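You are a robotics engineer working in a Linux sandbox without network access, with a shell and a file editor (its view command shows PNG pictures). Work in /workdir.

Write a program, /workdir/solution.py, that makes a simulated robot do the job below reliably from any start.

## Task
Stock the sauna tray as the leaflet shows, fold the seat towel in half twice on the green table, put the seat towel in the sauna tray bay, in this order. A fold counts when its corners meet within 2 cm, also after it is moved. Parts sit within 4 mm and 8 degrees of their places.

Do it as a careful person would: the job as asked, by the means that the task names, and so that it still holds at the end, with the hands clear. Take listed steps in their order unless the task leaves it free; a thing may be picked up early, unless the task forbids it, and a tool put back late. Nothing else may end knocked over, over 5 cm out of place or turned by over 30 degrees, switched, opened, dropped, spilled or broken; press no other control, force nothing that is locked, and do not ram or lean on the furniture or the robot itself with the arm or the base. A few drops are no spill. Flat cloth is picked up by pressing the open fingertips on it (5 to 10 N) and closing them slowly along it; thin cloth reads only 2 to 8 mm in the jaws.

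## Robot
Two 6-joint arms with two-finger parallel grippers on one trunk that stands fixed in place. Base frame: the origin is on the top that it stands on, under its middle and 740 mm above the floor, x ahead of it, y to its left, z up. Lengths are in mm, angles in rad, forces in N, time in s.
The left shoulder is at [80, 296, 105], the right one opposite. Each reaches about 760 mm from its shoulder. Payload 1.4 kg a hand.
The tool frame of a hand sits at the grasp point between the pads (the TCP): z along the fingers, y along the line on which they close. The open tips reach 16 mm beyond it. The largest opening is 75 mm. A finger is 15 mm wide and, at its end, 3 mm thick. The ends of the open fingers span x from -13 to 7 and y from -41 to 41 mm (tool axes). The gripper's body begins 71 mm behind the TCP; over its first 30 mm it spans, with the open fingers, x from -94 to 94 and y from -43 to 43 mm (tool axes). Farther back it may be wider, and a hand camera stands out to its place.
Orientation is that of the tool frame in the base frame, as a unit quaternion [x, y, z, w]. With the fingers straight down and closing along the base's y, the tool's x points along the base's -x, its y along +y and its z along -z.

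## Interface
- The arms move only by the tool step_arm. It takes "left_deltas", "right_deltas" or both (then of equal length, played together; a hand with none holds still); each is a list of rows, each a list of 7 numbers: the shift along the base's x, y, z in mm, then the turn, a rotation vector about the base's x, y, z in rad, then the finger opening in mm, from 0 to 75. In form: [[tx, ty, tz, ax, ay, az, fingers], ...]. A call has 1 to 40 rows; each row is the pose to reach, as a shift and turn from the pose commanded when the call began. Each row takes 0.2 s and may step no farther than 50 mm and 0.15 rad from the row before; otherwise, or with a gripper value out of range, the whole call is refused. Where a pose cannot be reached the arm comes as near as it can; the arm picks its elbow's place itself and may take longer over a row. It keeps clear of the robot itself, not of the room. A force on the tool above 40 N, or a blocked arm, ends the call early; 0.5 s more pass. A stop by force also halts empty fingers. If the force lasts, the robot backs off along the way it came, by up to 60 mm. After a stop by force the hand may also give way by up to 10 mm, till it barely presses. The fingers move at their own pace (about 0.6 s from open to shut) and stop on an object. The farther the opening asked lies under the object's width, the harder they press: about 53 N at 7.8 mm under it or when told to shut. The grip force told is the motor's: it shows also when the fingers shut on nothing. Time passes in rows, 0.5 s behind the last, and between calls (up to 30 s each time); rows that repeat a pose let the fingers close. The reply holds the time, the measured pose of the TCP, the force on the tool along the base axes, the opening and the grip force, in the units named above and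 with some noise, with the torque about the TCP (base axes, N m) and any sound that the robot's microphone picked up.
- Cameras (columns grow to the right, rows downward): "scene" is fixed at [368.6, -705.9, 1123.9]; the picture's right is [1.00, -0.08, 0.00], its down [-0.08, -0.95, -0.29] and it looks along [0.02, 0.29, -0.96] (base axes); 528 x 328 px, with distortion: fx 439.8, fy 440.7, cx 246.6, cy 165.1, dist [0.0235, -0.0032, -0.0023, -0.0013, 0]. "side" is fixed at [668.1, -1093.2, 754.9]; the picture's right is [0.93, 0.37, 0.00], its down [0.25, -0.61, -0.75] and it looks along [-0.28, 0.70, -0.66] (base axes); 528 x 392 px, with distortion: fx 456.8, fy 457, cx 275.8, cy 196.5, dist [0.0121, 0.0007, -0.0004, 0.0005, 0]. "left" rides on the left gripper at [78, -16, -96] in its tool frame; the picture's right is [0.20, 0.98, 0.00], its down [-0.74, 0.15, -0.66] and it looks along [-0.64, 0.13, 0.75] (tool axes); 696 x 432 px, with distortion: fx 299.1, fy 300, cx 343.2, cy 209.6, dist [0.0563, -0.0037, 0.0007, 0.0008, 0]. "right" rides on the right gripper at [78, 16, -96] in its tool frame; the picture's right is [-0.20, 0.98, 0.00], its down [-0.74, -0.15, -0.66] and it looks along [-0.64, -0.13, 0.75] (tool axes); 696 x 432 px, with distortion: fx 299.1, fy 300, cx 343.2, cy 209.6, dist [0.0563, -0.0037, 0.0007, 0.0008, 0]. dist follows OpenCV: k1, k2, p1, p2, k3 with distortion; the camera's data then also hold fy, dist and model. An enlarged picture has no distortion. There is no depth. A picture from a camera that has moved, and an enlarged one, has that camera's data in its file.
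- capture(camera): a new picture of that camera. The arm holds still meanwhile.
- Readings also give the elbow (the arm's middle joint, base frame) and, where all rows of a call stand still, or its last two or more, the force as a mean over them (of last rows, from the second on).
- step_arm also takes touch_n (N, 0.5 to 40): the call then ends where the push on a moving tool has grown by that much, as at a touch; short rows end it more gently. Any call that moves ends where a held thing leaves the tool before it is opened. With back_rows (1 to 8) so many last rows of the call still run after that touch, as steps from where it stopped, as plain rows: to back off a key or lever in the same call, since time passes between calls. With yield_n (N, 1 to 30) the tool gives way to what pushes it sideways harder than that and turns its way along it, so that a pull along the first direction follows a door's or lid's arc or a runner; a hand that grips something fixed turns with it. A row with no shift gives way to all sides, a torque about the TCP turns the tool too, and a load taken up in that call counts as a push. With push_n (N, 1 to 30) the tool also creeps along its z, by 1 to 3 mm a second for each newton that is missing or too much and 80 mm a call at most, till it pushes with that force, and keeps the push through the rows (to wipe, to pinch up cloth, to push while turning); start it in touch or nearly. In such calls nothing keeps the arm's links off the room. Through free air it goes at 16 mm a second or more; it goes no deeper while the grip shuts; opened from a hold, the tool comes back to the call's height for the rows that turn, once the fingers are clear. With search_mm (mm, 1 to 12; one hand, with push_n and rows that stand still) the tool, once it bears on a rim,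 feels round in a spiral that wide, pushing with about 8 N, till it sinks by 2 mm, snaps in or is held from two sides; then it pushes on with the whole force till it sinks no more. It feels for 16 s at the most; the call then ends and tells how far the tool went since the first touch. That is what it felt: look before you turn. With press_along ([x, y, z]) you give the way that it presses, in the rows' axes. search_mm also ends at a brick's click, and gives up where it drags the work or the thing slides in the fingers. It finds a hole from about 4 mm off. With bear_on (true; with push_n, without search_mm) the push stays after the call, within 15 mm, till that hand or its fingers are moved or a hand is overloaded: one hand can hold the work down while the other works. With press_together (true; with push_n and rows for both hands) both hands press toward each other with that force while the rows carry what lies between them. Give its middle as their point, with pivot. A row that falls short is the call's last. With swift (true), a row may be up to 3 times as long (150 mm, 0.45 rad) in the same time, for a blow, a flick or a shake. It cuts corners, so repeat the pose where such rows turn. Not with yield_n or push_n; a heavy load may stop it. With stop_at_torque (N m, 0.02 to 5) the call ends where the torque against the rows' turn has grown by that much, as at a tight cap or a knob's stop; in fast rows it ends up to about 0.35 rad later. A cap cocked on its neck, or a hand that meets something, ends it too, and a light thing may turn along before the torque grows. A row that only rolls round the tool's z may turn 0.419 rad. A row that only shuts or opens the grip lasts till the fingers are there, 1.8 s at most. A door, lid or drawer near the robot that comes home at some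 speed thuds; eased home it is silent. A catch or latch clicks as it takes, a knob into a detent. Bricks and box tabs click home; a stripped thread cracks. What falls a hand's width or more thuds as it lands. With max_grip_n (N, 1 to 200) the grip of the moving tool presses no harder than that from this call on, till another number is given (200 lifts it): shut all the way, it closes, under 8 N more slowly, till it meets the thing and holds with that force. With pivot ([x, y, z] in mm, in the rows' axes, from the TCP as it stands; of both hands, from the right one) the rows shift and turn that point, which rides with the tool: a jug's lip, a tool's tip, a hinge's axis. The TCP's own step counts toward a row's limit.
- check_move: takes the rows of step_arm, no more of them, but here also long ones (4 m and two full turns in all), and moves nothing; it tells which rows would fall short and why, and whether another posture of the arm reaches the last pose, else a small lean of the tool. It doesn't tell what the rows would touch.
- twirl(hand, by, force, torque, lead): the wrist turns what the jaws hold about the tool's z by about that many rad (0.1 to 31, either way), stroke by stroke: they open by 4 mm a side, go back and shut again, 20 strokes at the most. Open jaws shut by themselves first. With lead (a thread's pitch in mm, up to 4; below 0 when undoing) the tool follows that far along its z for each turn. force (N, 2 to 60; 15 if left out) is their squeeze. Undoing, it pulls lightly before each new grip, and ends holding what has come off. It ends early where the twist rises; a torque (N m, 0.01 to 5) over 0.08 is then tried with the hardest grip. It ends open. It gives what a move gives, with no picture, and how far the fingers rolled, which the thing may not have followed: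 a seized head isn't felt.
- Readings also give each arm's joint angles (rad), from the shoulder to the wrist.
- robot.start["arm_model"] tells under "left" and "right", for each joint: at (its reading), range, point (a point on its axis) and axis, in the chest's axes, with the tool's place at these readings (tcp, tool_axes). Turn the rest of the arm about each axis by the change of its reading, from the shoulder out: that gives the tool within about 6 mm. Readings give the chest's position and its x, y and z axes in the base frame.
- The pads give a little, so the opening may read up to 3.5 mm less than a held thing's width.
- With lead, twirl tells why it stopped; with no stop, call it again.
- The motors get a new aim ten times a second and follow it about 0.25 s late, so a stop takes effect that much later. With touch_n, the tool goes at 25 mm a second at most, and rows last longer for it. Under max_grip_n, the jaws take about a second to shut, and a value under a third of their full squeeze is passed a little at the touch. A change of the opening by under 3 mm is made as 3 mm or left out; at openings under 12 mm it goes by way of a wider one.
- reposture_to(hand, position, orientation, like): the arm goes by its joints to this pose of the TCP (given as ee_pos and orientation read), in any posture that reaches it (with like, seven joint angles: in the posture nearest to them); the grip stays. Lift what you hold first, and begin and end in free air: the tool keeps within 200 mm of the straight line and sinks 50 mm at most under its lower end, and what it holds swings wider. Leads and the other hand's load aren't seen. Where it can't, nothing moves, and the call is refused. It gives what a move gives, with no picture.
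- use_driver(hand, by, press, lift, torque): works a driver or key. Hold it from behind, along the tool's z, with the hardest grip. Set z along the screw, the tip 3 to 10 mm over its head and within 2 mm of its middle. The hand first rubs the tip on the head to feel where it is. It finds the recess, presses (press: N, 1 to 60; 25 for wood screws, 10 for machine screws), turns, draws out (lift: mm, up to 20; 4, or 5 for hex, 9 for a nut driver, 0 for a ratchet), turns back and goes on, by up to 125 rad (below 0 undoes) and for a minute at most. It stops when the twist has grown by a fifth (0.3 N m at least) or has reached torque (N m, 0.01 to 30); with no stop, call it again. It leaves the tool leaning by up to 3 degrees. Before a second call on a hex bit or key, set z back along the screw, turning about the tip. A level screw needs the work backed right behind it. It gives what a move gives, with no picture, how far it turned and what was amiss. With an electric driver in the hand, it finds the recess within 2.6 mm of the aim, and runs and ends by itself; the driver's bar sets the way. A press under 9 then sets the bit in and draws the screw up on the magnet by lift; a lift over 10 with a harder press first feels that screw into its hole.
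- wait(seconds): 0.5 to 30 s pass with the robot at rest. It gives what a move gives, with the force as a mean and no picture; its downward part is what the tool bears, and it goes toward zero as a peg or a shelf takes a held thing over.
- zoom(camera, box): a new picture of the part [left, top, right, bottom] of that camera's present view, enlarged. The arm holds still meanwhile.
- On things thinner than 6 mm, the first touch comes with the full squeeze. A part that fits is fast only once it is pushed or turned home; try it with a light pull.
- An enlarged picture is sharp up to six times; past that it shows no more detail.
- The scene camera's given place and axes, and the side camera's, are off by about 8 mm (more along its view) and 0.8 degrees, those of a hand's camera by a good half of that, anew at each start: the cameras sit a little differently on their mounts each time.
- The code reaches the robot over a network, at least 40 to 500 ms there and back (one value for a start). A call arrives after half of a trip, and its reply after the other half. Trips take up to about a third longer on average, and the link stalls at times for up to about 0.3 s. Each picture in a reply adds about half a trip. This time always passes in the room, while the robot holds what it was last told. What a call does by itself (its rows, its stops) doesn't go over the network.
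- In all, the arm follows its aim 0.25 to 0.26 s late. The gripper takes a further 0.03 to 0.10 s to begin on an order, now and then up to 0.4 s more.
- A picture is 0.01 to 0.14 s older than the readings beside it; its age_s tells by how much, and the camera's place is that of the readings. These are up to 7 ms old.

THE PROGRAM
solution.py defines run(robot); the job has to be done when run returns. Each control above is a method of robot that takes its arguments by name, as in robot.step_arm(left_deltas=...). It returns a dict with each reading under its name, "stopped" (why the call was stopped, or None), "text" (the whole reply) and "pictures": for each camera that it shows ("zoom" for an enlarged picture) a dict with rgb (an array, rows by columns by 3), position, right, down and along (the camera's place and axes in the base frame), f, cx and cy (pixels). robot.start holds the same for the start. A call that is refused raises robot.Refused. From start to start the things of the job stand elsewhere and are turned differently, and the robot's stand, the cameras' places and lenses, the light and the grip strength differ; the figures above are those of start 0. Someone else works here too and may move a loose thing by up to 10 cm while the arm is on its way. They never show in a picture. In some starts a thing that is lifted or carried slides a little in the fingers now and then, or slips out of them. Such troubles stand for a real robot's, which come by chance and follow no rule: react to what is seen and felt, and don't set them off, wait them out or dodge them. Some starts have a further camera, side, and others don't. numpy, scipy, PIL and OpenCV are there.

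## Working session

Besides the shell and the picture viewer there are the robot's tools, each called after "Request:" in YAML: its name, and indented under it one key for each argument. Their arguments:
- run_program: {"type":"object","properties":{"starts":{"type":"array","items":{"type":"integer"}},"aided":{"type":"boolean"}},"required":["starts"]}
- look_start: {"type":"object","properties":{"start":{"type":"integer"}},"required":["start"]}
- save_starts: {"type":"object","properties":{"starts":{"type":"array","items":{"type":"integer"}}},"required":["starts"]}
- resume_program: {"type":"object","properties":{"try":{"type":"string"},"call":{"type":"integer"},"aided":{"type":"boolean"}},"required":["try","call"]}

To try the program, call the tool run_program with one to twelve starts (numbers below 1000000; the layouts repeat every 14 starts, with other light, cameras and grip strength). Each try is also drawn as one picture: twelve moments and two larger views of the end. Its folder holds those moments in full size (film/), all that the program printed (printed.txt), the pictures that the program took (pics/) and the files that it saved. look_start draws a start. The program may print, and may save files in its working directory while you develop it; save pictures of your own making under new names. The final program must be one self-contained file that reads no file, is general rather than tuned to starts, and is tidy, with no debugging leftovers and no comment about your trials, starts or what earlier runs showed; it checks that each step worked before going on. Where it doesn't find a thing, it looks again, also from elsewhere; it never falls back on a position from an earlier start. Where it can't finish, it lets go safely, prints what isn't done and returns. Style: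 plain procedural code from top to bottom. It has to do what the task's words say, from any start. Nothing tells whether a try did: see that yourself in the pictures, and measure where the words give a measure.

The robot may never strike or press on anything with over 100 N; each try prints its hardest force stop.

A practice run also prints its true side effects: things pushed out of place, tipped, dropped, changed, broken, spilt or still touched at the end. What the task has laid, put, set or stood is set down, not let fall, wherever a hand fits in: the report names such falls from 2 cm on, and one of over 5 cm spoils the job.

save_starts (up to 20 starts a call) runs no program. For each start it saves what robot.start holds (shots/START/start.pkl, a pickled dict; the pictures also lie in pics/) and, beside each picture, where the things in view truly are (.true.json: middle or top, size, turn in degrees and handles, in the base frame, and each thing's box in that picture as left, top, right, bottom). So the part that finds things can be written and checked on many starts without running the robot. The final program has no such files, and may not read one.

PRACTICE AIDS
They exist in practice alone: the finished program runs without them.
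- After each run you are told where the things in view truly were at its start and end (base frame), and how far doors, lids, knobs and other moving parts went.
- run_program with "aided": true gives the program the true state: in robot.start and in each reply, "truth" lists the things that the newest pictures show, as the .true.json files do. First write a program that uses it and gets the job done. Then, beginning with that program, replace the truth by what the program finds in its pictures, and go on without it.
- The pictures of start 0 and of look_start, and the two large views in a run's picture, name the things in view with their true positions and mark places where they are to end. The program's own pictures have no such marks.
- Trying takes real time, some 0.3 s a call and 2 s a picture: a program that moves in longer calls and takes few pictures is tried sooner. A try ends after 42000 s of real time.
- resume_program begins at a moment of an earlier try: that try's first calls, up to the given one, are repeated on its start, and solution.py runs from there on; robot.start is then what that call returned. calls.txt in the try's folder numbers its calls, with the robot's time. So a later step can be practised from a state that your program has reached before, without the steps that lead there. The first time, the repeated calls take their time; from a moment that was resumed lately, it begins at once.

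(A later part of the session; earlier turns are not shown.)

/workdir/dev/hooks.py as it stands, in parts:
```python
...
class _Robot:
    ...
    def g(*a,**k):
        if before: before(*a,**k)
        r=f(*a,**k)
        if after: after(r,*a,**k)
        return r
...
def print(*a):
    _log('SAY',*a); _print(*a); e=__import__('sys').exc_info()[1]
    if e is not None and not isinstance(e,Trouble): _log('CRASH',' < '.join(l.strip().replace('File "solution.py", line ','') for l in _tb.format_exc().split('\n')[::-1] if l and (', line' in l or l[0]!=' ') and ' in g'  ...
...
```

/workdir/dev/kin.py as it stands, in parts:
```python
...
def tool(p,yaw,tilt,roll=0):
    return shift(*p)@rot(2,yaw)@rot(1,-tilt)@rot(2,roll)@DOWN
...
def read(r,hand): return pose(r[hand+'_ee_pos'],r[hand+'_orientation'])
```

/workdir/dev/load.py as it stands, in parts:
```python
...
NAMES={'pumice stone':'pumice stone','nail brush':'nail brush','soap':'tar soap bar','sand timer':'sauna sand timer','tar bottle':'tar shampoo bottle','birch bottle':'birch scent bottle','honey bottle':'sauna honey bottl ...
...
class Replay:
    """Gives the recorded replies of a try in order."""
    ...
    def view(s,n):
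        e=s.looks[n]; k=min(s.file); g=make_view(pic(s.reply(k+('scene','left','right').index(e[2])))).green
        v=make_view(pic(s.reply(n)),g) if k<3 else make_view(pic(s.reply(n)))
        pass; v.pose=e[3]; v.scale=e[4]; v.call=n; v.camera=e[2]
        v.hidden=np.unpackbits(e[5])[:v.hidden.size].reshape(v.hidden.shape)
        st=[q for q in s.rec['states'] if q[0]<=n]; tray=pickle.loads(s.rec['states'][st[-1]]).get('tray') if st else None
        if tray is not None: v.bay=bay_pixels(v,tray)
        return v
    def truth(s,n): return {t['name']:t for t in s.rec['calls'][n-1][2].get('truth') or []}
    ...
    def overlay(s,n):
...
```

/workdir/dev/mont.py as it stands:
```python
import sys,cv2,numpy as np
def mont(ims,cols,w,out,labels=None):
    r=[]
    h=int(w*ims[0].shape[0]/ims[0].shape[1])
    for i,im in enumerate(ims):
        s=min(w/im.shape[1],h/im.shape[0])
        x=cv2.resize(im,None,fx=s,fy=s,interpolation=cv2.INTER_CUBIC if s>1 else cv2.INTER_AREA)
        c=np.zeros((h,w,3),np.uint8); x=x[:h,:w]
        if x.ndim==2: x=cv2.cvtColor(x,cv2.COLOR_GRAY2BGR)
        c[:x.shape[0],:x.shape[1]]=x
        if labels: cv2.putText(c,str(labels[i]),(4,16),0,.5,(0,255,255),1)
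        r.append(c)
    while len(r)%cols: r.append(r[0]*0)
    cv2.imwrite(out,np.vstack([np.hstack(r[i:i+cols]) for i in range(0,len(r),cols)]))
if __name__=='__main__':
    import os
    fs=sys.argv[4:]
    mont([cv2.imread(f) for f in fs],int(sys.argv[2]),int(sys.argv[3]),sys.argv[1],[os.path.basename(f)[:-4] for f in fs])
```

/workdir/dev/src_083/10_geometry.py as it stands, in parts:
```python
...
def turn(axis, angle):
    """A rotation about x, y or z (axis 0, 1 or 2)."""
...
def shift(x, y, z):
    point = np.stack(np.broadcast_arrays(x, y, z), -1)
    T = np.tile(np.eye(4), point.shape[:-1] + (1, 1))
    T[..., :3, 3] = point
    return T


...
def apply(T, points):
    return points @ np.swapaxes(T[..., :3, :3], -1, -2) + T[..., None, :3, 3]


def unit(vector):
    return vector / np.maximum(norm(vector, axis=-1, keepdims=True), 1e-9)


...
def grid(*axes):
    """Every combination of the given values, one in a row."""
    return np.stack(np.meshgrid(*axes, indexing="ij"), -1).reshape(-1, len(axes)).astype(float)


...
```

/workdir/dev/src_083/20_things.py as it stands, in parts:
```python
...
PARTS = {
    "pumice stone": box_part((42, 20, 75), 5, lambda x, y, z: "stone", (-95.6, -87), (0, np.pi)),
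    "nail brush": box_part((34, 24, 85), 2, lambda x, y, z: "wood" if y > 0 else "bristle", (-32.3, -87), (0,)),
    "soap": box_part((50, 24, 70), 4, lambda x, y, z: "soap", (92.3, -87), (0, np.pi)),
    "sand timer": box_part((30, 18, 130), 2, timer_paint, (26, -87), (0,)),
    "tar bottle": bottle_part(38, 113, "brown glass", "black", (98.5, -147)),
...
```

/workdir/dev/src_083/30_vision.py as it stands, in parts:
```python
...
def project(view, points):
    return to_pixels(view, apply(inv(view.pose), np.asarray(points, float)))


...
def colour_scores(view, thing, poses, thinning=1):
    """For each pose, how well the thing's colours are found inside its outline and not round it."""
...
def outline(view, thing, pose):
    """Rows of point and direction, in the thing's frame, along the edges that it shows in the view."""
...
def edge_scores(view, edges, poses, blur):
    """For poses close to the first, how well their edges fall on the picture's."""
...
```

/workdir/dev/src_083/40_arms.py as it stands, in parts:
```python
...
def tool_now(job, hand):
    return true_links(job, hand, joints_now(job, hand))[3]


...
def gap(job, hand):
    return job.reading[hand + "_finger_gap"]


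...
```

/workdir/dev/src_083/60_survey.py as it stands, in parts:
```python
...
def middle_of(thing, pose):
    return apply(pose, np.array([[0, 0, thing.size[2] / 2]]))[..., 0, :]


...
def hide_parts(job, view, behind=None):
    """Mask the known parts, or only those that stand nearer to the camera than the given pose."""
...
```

```bash
cd /workdir/dev && cat t114.py; ls -la ../tmp/*.pkl; grep -h "  held " ../runs/0{70,77,82,83}_*/log.txt | grep -v "moved -*0.0 -*0.0 -*0.0" | wc -l;  grep "  held " ../runs/0{70,77,82,83}_*/log.txt | awk '{n=NF; if ($(n-3)=="err" && ($(n)^2+$(n-1)^2+$(n-2)^2)>64) print}' | cut -c9-140
```

```text
exec(open('/workdir/dev/load.py').read())
R=Replay('070_start145'); job=R.job(149); job.stocked=['pumice stone','nail brush','soap']
t=time.time(); plan=plan_step(job,'sand timer'); job.poses['sand timer']=plan.pick@inv(plan.grasp)
q,o=stand_off(job,plan,plan.width+16); print(norm((true_links(job,'right',q)[3]-plan.pick)[:3,3]),o,time.time()-t)
R=Replay('070_start154'); job=R.job(110); R.i=109; t=time.time()
job.load.held=job.load.taken; see_load(job); print(slid(job),to_vector(job.load.held@inv(job.load.taken)),time.time()-t)
job=R.job(139); v=R.view(142); t=time.time(); p=sight(job,v,'soap'); print(middle_of(PARTS['soap'],p),R.truth(142)['tar soap bar']['centre'],time.time()-t)
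-rw-r--r-- 1 agent agent     1670 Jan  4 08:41 ../tmp/c170.pkl
-rw-r--r-- 1 agent agent    91945 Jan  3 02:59 ../tmp/cal.pkl
-rw-r--r-- 1 agent agent    65016 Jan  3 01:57 ../tmp/cal3.pkl
-rw-r--r-- 1 agent agent  2954736 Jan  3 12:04 ../tmp/cal44.pkl
-rw-r--r-- 1 agent agent  4189699 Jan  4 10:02 ../tmp/choices.pkl
-rw-r--r-- 1 agent agent   423663 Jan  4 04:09 ../tmp/held.pkl
-rw-r--r-- 1 agent agent 52454537 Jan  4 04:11 ../tmp/held2.pkl
-rw-r--r-- 1 agent agent  1138586 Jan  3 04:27 ../tmp/rec.pkl
-rw-r--r-- 1 agent agent 14053259 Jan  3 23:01 ../tmp/rows.pkl
-rw-r--r-- 1 agent agent    40484 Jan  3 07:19 ../tmp/sl0.pkl
-rw-r--r-- 1 agent agent    56055 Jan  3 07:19 ../tmp/sl1.pkl
45
070_start144/log.txt:88 t114   held 88 nail brush moved 0.4 -0.0 4.0 | 0.0 0.0 0.0 err -2.2 -2.8 12.7
070_start144/log.txt:202 t306   held 202 sand timer moved 41.7 0.0 31.1 | -0.0 0.0 0.0 err 11.3 -2.8 8.3
070_start145/log.txt:130 t177   held 130 sand timer moved 0.0 0.0 0.0 | 0.0 0.0 -0.0 err 2.1 7.5 3.2
070_start145/log.txt:144 t200   held 144 sand timer moved -0.0 0.0 -0.0 | 0.0 -0.0 0.0 err 5.8 8.6 9.5
070_start146/log.txt:231 t463   held 231 tar bottle moved 0.0 0.0 0.0 | 0.0 -0.0 -0.0 err 8.7 -1.5 1.2
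070_start146/log.txt:272 t556   held 272 honey bottle moved -0.0 -0.0 0.0 | 0.0 -0.0 0.0 err 0.8 -8.3 -0.0
070_start146/log.txt:274 t561   held 274 honey bottle moved -0.0 -0.0 0.0 | 0.0 -0.0 0.0 err 7.5 -3.0 0.5
070_start149/log.txt:163 t245   held 163 sand timer moved 0.0 0.0 -0.0 | -0.0 -0.0 -0.0 err 3.5 7.2 2.1
070_start150/log.txt:85 t120   held 85 nail brush moved 0.8 -0.0 3.9 | -0.0 -0.0 -0.0 err 1.0 2.9 23.4
070_start150/log.txt:88 t128   held 88 nail brush moved 0.0 0.0 0.0 | -0.0 -0.0 -0.0 err -1.0 4.2 23.7
070_start150/log.txt:114 t187   held 114 nail brush moved 0.9 0.0 3.9 | -0.0 -0.0 -0.0 err 7.0 16.8 -3.8
070_start150/log.txt:139 t226   held 139 nail brush moved 0.0 0.0 0.0 | -0.0 0.0 -0.0 err 3.8 8.6 -1.4
070_start150/log.txt:142 t233   held 142 nail brush moved 0.0 0.0 0.0 | -0.0 0.0 -0.0 err 7.5 -0.6 -3.6
070_start150/log.txt:175 t294   held 175 soap moved 18.2 0.0 31.0 | -0.0 0.0 0.0 err 11.9 14.5 -4.0
070_start150/log.txt:208 t329   held 208 soap moved 14.2 0.0 24.1 | -0.0 -0.0 0.0 err 7.1 7.3 -4.0
070_start150/log.txt:210 t335   held 210 soap moved 0.0 0.0 0.0 | -0.0 -0.0 0.0 err 7.8 -5.0 -3.6
070_start150/log.txt:238 t406   held 238 soap moved 0.0 0.0 0.0 | 0.0 0.0 0.0 err 17.1 32.9 -6.1
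070_start150/log.txt:264 t446   held 264 soap moved 15.9 0.0 27.8 | 0.0 -0.0 -0.0 err 9.2 24.9 -20.8
070_start150/log.txt:267 t454   held 267 soap moved 2.5 0.0 3.1 | 0.0 -0.0 -0.0 err 19.4 -11.2 -21.9
070_start150/log.txt:295 t517   held 295 soap moved 0.0 -0.0 -0.0 | -0.0 -0.0 -0.0 err 26.3 19.0 3.8
070_start150/log.txt:424 t714   held 424 soap moved -0.0 0.0 0.0 | 0.0 -0.0 0.0 err 3.8 7.4 2.9
070_start150/log.txt:437 t734   held 437 soap moved 0.0 -0.0 0.0 | -0.0 -0.0 0.0 err 5.1 8.4 1.1
070_start150/log.txt:492 t842   held 492 sand timer moved 0.0 -0.0 -0.0 | -0.0 -0.0 0.0 err 0.8 3.3 17.1
070_start150/log.txt:495 t849   held 495 sand timer moved 0.0 -0.0 -0.0 | -0.0 -0.0 0.0 err -1.9 3.7 15.4
070_start153/log.txt:64 t83   held 64 pumice stone moved 0.0 0.0 0.0 | -0.0 0.0 0.0 err 1.8 0.7 17.8
070_start153/log.txt:66 t87   held 66 pumice stone moved 0.6 0.0 4.0 | -0.0 0.0 0.0 err -2.4 1.3 13.3
070_start153/log.txt:103 t153   held 103 nail brush moved 0.9 0.0 3.9 | 0.0 -0.0 0.0 err 2.9 -2.0 8.5
070_start153/log.txt:130 t202   held 130 soap moved -0.0 0.0 0.0 | 0.0 0.0 0.0 err 4.8 -6.5 3.2
070_start153/log.txt:165 t268   held 165 sand timer moved -0.0 0.0 -0.0 | -0.0 0.0 0.0 err 11.4 -1.7 1.6
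070_start153/log.txt:181 t298   held 181 sand timer moved 0.0 -0.0 -0.0 | 0.0 -0.0 -0.0 err 6.5 7.2 1.9
077_start156/log.txt:88 t199   held 88 nail brush moved -13.0 0.0 36.3 | 0.0 11.5 0.0 err 10.6 -2.2 -35.5
077_start156/log.txt:90 t205   held 90 nail brush moved -2.0 0.0 15.9 | -0.0 -12.9 0.0 err 5.2 -18.7 -50.7
077_start156/log.txt:138 t316   held 138 soap moved 9.5 -0.0 16.5 | 0.0 -20.1 0.0 err 2.3 -11.5 -19.3
077_start156/log.txt:142 t325   held 142 soap moved 0.0 -0.0 0.0 | -0.0 0.0 0.0 err 3.6 -3.1 -23.9
077_start165/log.txt:170 t357   held 170 tar bottle moved 0.0 0.0 0.0 | 0.0 0.0 -0.0 err 7.3 -3.6 5.1
077_start168/log.txt:158 t283   held 158 soap moved 0.0 -0.0 0.0 | -0.0 0.0 -0.0 err 7.1 -4.1 0.5
077_start168/log.txt:252 t474   held 252 tar bottle moved 0.0 -0.0 0.0 | -0.0 0.0 -0.0 err 7.2 -6.2 3.9
077_start168/log.txt:313 t613   held 313 honey bottle moved 0.0 0.0 0.0 | 0.0 -0.0 0.0 err 5.8 -2.0 5.3
077_start169/log.txt:64 t145   held 64 pumice stone moved 0.0 0.0 0.0 | -0.0 -0.0 -0.0 err 7.1 1.5 -4.1
077_start169/log.txt:149 t348   held 149 soap moved 0.0 0.0 -0.0 | 0.0 0.0 -0.0 err 5.5 -3.4 8.1
077_start169/log.txt:170 t404   held 170 sand timer moved -0.0 0.0 0.0 | 0.0 0.0 0.0 err 6.1 7.4 1.0
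082_start172/log.txt:165 t250   held 165 nail brush moved -0.0 -0.0 0.0 | 0.0 0.0 -0.0 err 4.5 -6.6 -1.4
082_start172/log.txt:527 t823   held 527 sand timer moved 0.0 -0.0 0.0 | -0.0 -0.0 0.0 err 2.4 -7.9 0.4
082_start172/log.txt:529 t827   held 529 sand timer moved 0.0 -0.0 0.0 | -0.0 -0.0 0.0 err 6.4 -7.1 0.8
082_start173/log.txt:200 t299   held 200 sand timer moved 14.9 -0.0 33.8 | 0.0 -14.3 0.0 err 0.5 -4.4 -35.8
082_start173/log.txt:202 t304   held 202 sand timer moved 1.7 -0.0 9.9 | 0.0 -10.0 -0.0 err 2.5 1.1 -46.2
082_start173/log.txt:263 t393   held 263 sand timer moved 22.0 0.0 48.8 | 0.0 -18.6 0.0 err 3.8 -6.3 -50.1
082_start173/log.txt:265 t397   held 265 sand timer moved 0.6 -0.0 7.0 | 0.0 -7.2 0.0 err -1.3 3.7 -58.8
082_start173/log.txt:334 t480   held 334 sand timer moved 0.0 0.0 0.0 | -0.0 0.0 0.0 err 20.5 -22.4 -46.6
082_start173/log.txt:336 t486   held 336 sand timer moved 0.0 0.0 0.0 | -0.0 0.0 0.0 err 20.1 -26.4 -44.1
082_start173/log.txt:400 t583   held 400 sand timer moved 0.0 0.0 0.0 | -0.0 -0.0 0.0 err 5.2 6.6 1.4
082_start173/log.txt:433 t648   held 433 sand timer moved 0.0 0.0 -0.0 | 0.0 0.0 -0.0 err 1.8 -8.5 -2.6
082_start173/log.txt:452 t686   held 452 sand timer moved 22.1 -0.0 48.7 | 0.0 -20.1 -0.0 err 2.7 -5.6 -53.1
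082_start173/log.txt:454 t691   held 454 sand timer moved 3.5 -0.0 7.7 | 0.0 -10.0 -0.0 err -5.6 2.9 -62.8
082_start175/log.txt:359 t689   held 359 honey bottle moved 0.0 0.0 -0.0 | -0.0 -0.0 0.0 err 1.0 -0.7 -10.5
082_start175/log.txt:361 t691   held 361 honey bottle moved 0.0 0.0 -0.0 | -0.0 -0.0 0.0 err -1.2 -1.8 -11.0
083_start176/log.txt:105 t153   held 105 nail brush moved -13.2 -0.0 40.9 | 0.0 -4.3 -0.0 err -2.5 5.4 -43.5
083_start176/log.txt:109 t165   held 109 nail brush moved 0.0 0.0 0.0 | -0.0 0.0 -0.0 err 0.1 0.2 -44.4
083_start179/log.txt:161 t210   held 161 nail brush moved 0.0 0.0 0.0 | 0.0 -0.0 -0.0 err 0.4 -8.1 -1.2
083_start179/log.txt:163 t214   held 163 nail brush moved 0.0 0.0 0.0 | 0.0 -0.0 -0.0 err 3.3 -8.9 -1.3
083_start179/log.txt:184 t252   held 184 soap moved 0.0 0.0 -0.0 | 0.0 -0.0 0.0 err 4.2 -9.5 1.4
083_start179/log.txt:222 t324   held 222 sand timer moved 17.2 -0.0 37.8 | 0.0 -14.3 0.0 err 1.2 -5.7 -39.6
083_start179/log.txt:224 t329   held 224 sand timer moved 1.5 0.0 8.4 | -0.0 -11.5 -0.0 err 0.7 -4.4 -50.1
083_start179/log.txt:314 t483   held 314 tar bottle moved 0.0 0.0 0.0 | 0.0 0.0 0.0 err 5.3 -7.5 0.6
083_start179/log.txt:316 t488   held 316 tar bottle moved 0.0 0.0 0.0 | 0.0 0.0 0.0 err 6.6 -8.3 1.9
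083_start179/log.txt:337 t527   held 337 birch bottle moved 0.0 -0.0 0.0 | -0.0 -0.0 -0.0 err -0.6 -8.3 -0.4
083_start179/log.txt:358 t566   held 358 honey bottle moved 0.0 0.0 0.0 | 0.0 -0.0 0.0 err -2.7 -8.2 -0.9
083_start182/log.txt:214 t306   held 214 sand timer moved 39.0 -0.0 8.8 | -0.0 17.2 0.0 err -5.9 -0.6 -39.5
083_start182/log.txt:216 t309   held 216 sand timer moved 0.0 0.0 0.0 | 0.0 0.0 -0.0 err 6.1 -0.8 -40.4
083_start182/log.txt:218 t312   held 218 sand timer moved 0.0 0.0 0.0 | 0.0 0.0 -0.0 err 6.0 1.6 -40.4
083_start182/log.txt:220 t315   held 220 sand timer moved 0.0 0.0 0.0 | 0.0 0.0 -0.0 err 6.3 -1.8 -41.4
083_start182/log.txt:222 t319   held 222 sand timer moved 0.0 0.0 0.0 | 0.0 0.0 -0.0 err 6.3 1.3 -39.2
083_start184/log.txt:88 t153   held 88 nail brush moved -14.1 -0.0 39.0 | -0.0 10.0 -0.0 err 9.5 -1.6 -39.7
083_start184/log.txt:90 t158   held 90 nail brush moved -1.9 0.0 12.9 | 0.0 -11.5 -0.0 err -4.3 -15.5 -51.8
083_start184/log.txt:138 t239   held 138 soap moved 10.1 0.0 17.8 | -0.0 -18.6 -0.0 err 2.7 -12.1 -21.0
083_start184/log.txt:142 t247   held 142 soap moved 0.0 0.0 0.0 | 0.0 -0.0 -0.0 err 4.7 2.2 -24.9
```

```bash
cd /workdir/dev && cat > ov2.py <<'EOF'
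# ov2.py cols width RUN:n,n ...
exec(open('/workdir/dev/load.py').read())
ims=[];labs=[]
for a in sys.argv[3:]:
    name,ns=a.split(':'); R=Replay(name)
    for n in map(int,ns.split(',')): ims.append(R.overlay(n)); labs.append(name[9:]+' %d'%n)
mont(ims,int(sys.argv[1]),int(sys.argv[2]),'/workdir/tmp/m.png',labs)
EOF
python ov2.py 3 600 077_start156:88,138 082_start173:200,263,334 083_start176:105 083_start179:222 083_start184:88,138; grep -l "held2" t*.py; sed -n 60,66p hooks.py
```

```text
t110.py
t111.py
def _after_held(view,job,*a,**k):
    view=SimpleNamespace(call=len(_D.calls))
    name=job.load.name; pose=load_pose(job); t=_D.fresh.get(_NAMES[name]); d=to_vector(job.load.held@inv(_D.held))
    _D.events.append(('locate',view.call,name,tool_now(job,'right')@_D.held,None,SimpleNamespace(pose=pose)))
    _log('  held',view.call,name,'moved',_f(d[:3]),'|',_f(np.degrees(d[3:])),'err',_f(middle_of(PARTS[name],pose)-t['centre']) if t else '')
_wrap('see_load',_after_held,_before_held)
_D.tip=None
```

View /workdir/tmp/m.png

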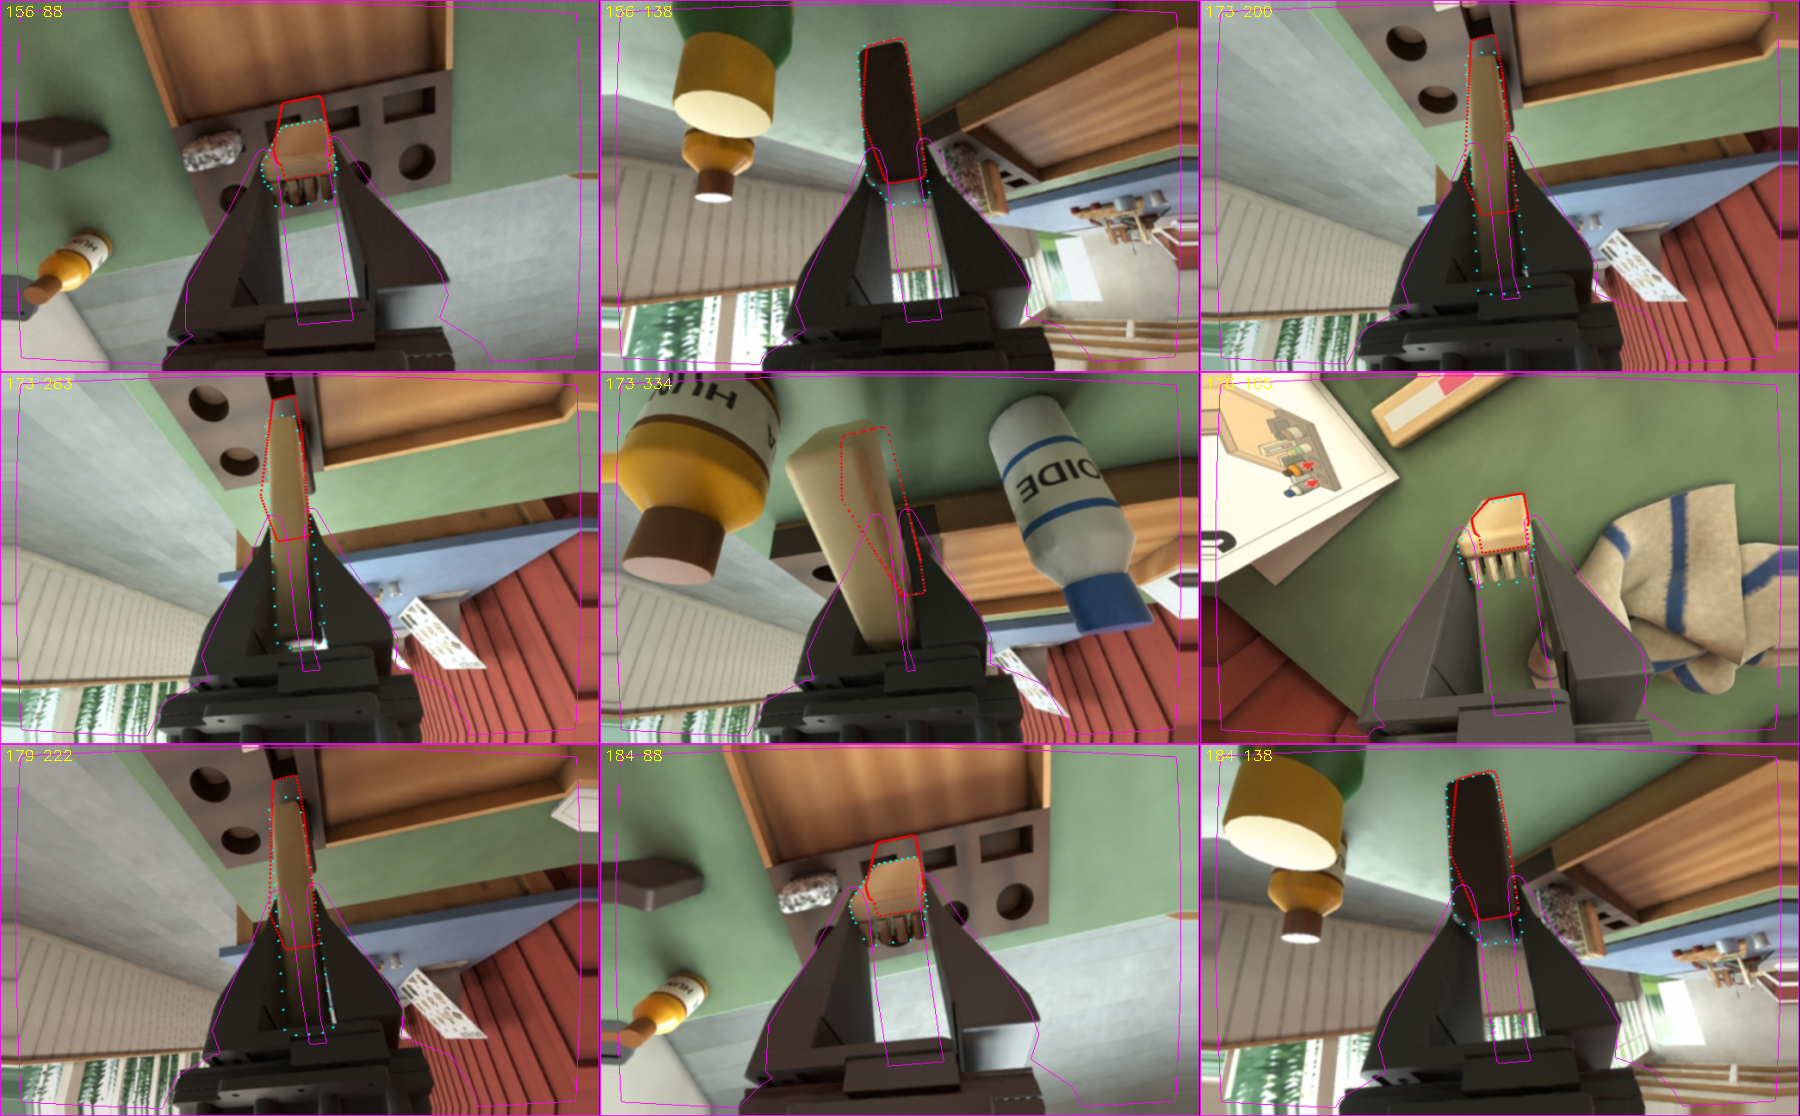

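```bash
cd /workdir/dev && cat t110.py t111.py; ls t10[5-9].py t11[0-3].py; cat t109.py
```

```text
exec(open('/workdir/dev/load.py').read())
S=pickle.load(open('/workdir/tmp/held.pkl','rb')); last=None; out=[]
S=[s for s in S if s['run']>='066']
for s in S:
    if s['run']!=last: R=Replay(s['run']); last=s['run']
    v=R.view(s['n']); part=PARTS[s['name']]; tool=s['tool']; v.scale=v.lens[0,0]/130
    down=unit(s['down']*[1,0,1]); side=np.cross(down,[0,1,0])
    g=np.vstack([grid(np.arange(-4,4.1,1),np.arange(-4,4.1,1),[-0.03,0,0.03]),grid(np.arange(7,57,1.5),[0],np.arange(-0.35,0.36,0.025))])
    g=g[np.argsort(norm(g*[1,1,50],axis=1))]
    poses=tool@shift(*(g[:,:1]*down+g[:,1:2]*side).T)@turn(1,g[:,2])@s['held']
    rows=outline(v,part,poses[0]); ends=rows[abs(rows[:,3:]@s['held'][1,:3])>0.6]
    px=project(v,apply(poses[0],ends[:,:3])); up=px[:,1]<project(v,middle_of(part,poses[0])[None])[0,1]
    e=[edge_scores(v,ends[m],poses,1.5) if m.any() else np.zeros(len(poses)) for m in (up,~up)]
    out.append(dict(s,g=g,e=np.array(e),col=colour_scores(v,part,poses,2),all=edge_scores(v,rows,poses,1.5),mid=middle_of(part,inv(tool)@poses)-middle_of(part,s['held'])))
pickle.dump(out,open('/workdir/tmp/held2.pkl','wb'))
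import pickle,numpy as np
from numpy.linalg import norm
S=pickle.load(open('/workdir/tmp/held2.pkl','rb'))
slid=np.array([norm(s['err'][[0,2]])>11 and s['err']@s['down']>9 for s in S]); still=np.array([norm(s['err'][[0,2]])<7 for s in S]); print(slid.sum(),still.sum())
for w in [(1,1,0,0),(1,1,1,0),(1,1,2,0),(1,1,4,0),(1,2,2,0),(1,2,4,0),(0.5,1,2,1),(0,0,1,1),(1,2,4,2),(1,3,4,0)]:
    gain=[];er=[]
    for s in S:
        sc=(w[0]*s['e'][0]+w[1]*s['e'][1]+w[2]*s['col']+w[3]*s['all'])/sum(w); m=s['g'][:,0]>5
        gain.append(sc[m].max()-sc[~m].max()); er.append(norm((s['mid'][np.where(m,sc,-9).argmax()]-s['err'])[[0,2]]))
    gain=np.array(gain); print(w,'still',np.percentile(gain[still],[50,90,97,99]).round(3),'slid',np.sort(gain[slid])[:10].round(3),'err',np.percentile(np.array(er)[slid],[50,85]).round())
t105.py
t106.py
t107.py
t108.py
t109.py
t110.py
t111.py
t112.py
t113.py
exec(open('/workdir/dev/load.py').read())
ims=[];labs=[]
for s,n in ((144,88),(150,85),(150,492),(153,64),(153,103),(155,69),(150,114),(150,238)):
    R=Replay('070_start%d'%s); ims.append(R.overlay(n)[:330,150:560]); labs.append('%d %d'%(s,n))
mont(ims,4,440,'/workdir/tmp/m.png',labs)
```

```bash
cd /workdir/dev && grep -l "held.pkl','wb" t*.py | xargs cat
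```

```text
exec(open('/workdir/dev/load.py').read())
import re,os
S=[]
for d in sorted(glob.glob('/workdir/runs/06[356]_*/log.txt')+glob.glob('/workdir/runs/070_*/log.txt')):
    run=d.split('/')[3]; L=[l for l in open(d) if '   held ' in l or ' TAKE\n' in l]
    if not L: continue
    R=Replay(run); first=None
    ev={e[1]:e for e in R.rec['events'] if e[0]=='locate' and e[4] is None}
    for l in L:
        if ' TAKE' in l: first=None; continue
        n=int(l.split()[3]); e=ev[n]; t=R.truth(n).get(NAMES[e[2]])
        if not t or n not in R.file: continue
        job=R.job(n); tool=tool_now(job,'right'); box=[0]
        if isinstance(box,dict): box=list(box.values())[0]
        c=apply(inv(tool),np.array([t['centre']]))[0]; rec=dict(run=run,n=n,name=e[2],tool=tool,box=np.array(box,float),c=c,gap=gap(job,'right'),said=(inv(tool)@e[5].pose)[:3,3])
        if first is None: first=rec; rec['held']=inv(tool)@e[3]
        rec.update(held=first['held'],first=first['n'],dbox=abs(rec['box']-first['box']).max(),dc=c-first['c'],dgap=rec['gap']-first['gap'],err=c-middle_of(PARTS[e[2]],first['held']),down=-first['tool'][2,:3]); rec['said']=rec['said']-first['held'][:3,3]
        S.append(rec)
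pickle.dump(S,open('/workdir/tmp/held.pkl','wb'))
print(len(S),np.percentile([s['dbox'] for s in S if s['n']!=s['first']],[50,75,85,90,95]))
for s in S:
    if norm(s['dc'][[0,2]])>7.5 or norm(s['said'])>0.1 or (s['n']==s['first'] and norm(s['err'])>12): print(s['run'][1:3],s['run'][-3:],s['n'],s['n']==s['first'],s['name'][:6],'dc',s['dc'].round(),'err',s['err'].round(),'said',s['said'].round(),'dgap %.1f'%s['dgap'])
```

```bash
cd /workdir/dev && cat > t144.py <<'EOF'
exec(open('/workdir/dev/load.py').read())
S=[]
for d in sorted(glob.glob('/workdir/runs/07[07]_*/log.txt')+glob.glob('/workdir/runs/08[2-9]_*/log.txt'))[int(sys.argv[1])::2]:
    run=d.split('/')[3]; L=[l for l in open(d) if '   held ' in l or ' TAKE\n' in l]
    if not L: continue
    try: R=Replay(run)
    except Exception: continue
    first=None; ev={e[1]:e for e in R.rec['events'] if e[0]=='locate' and e[4] is None}
    for l in L:
        if ' TAKE' in l: first=None; continue
        n=int(l.split()[3]); e=ev[n]; t=R.truth(n).get(NAMES[e[2]])
        if not t or n not in R.file: continue
        job=R.job(n); tool=tool_now(job,'right'); part=PARTS[e[2]]; job.poses.pop(e[2],None)
        c=apply(inv(tool),np.array([t['centre']]))[0]; s=dict(run=run,n=n,name=e[2],tool=tool,c=c,gap=gap(job,'right'),tilt=t['tilt'])
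        if first is None: first=s; s['held']=inv(tool)@e[3]
        held=first['held']; s.update(held=held,first=first['n'],dc=c-first['c'],err=c-middle_of(part,held),down=-first['tool'][2,:3])
        pose=tool@held; s['dtilt']=t['tilt']-np.degrees(np.arccos(pose[2,2])); v=hide_parts(job,R.view(n),pose); v.scale=v.lens[0,0]/130
        x,z,a=grid(np.r_[0:5,-4:0],np.r_[0:5,-4:0],[0,-0.03,0.03]).T; moves=[shift(x,0,z)@turn(1,a)]; g=[np.c_[0*x,a]]
        length,a=grid(np.arange(7,57,1.5),np.arange(-0.35,0.36,0.025)).T
        for down in [-tool[2,:3],s['down']][:1+(-tool[2,:3]@s['down']<0.95)]:
            moves.append(shift(*np.outer(unit(down*[1,0,1]),length))@turn(1,a)); g.append(np.c_[length,a])
        poses=tool@np.vstack(moves)@held; rows=outline(v,part,pose); m=abs(rows[:,3:]@held[1,:3])>0.6; ends=rows[m]
        far=project(v,apply(pose,ends[:,:3]))[:,1]<project(v,middle_of(part,pose)[None])[0,1]
        E=[edge_scores(v,r,poses,1.5) if len(r) else np.zeros(len(poses)) for r in (ends[far],ends[~far],rows[~m])]
        S.append(dict(s,g=np.float32(np.vstack(g)),e=np.float32(E),col=np.float32(colour_scores(v,part,poses,2)),mid=np.float32(middle_of(part,inv(tool)@poses)-middle_of(part,held))))
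pickle.dump(S,open('/workdir/tmp/held3_%s.pkl'%sys.argv[1],'wb')); print(len(S))
EOF
(OMP_NUM_THREADS=1 python t144.py 0 & OMP_NUM_THREADS=1 python t144.py 1; wait)
```

```text
316
423
```

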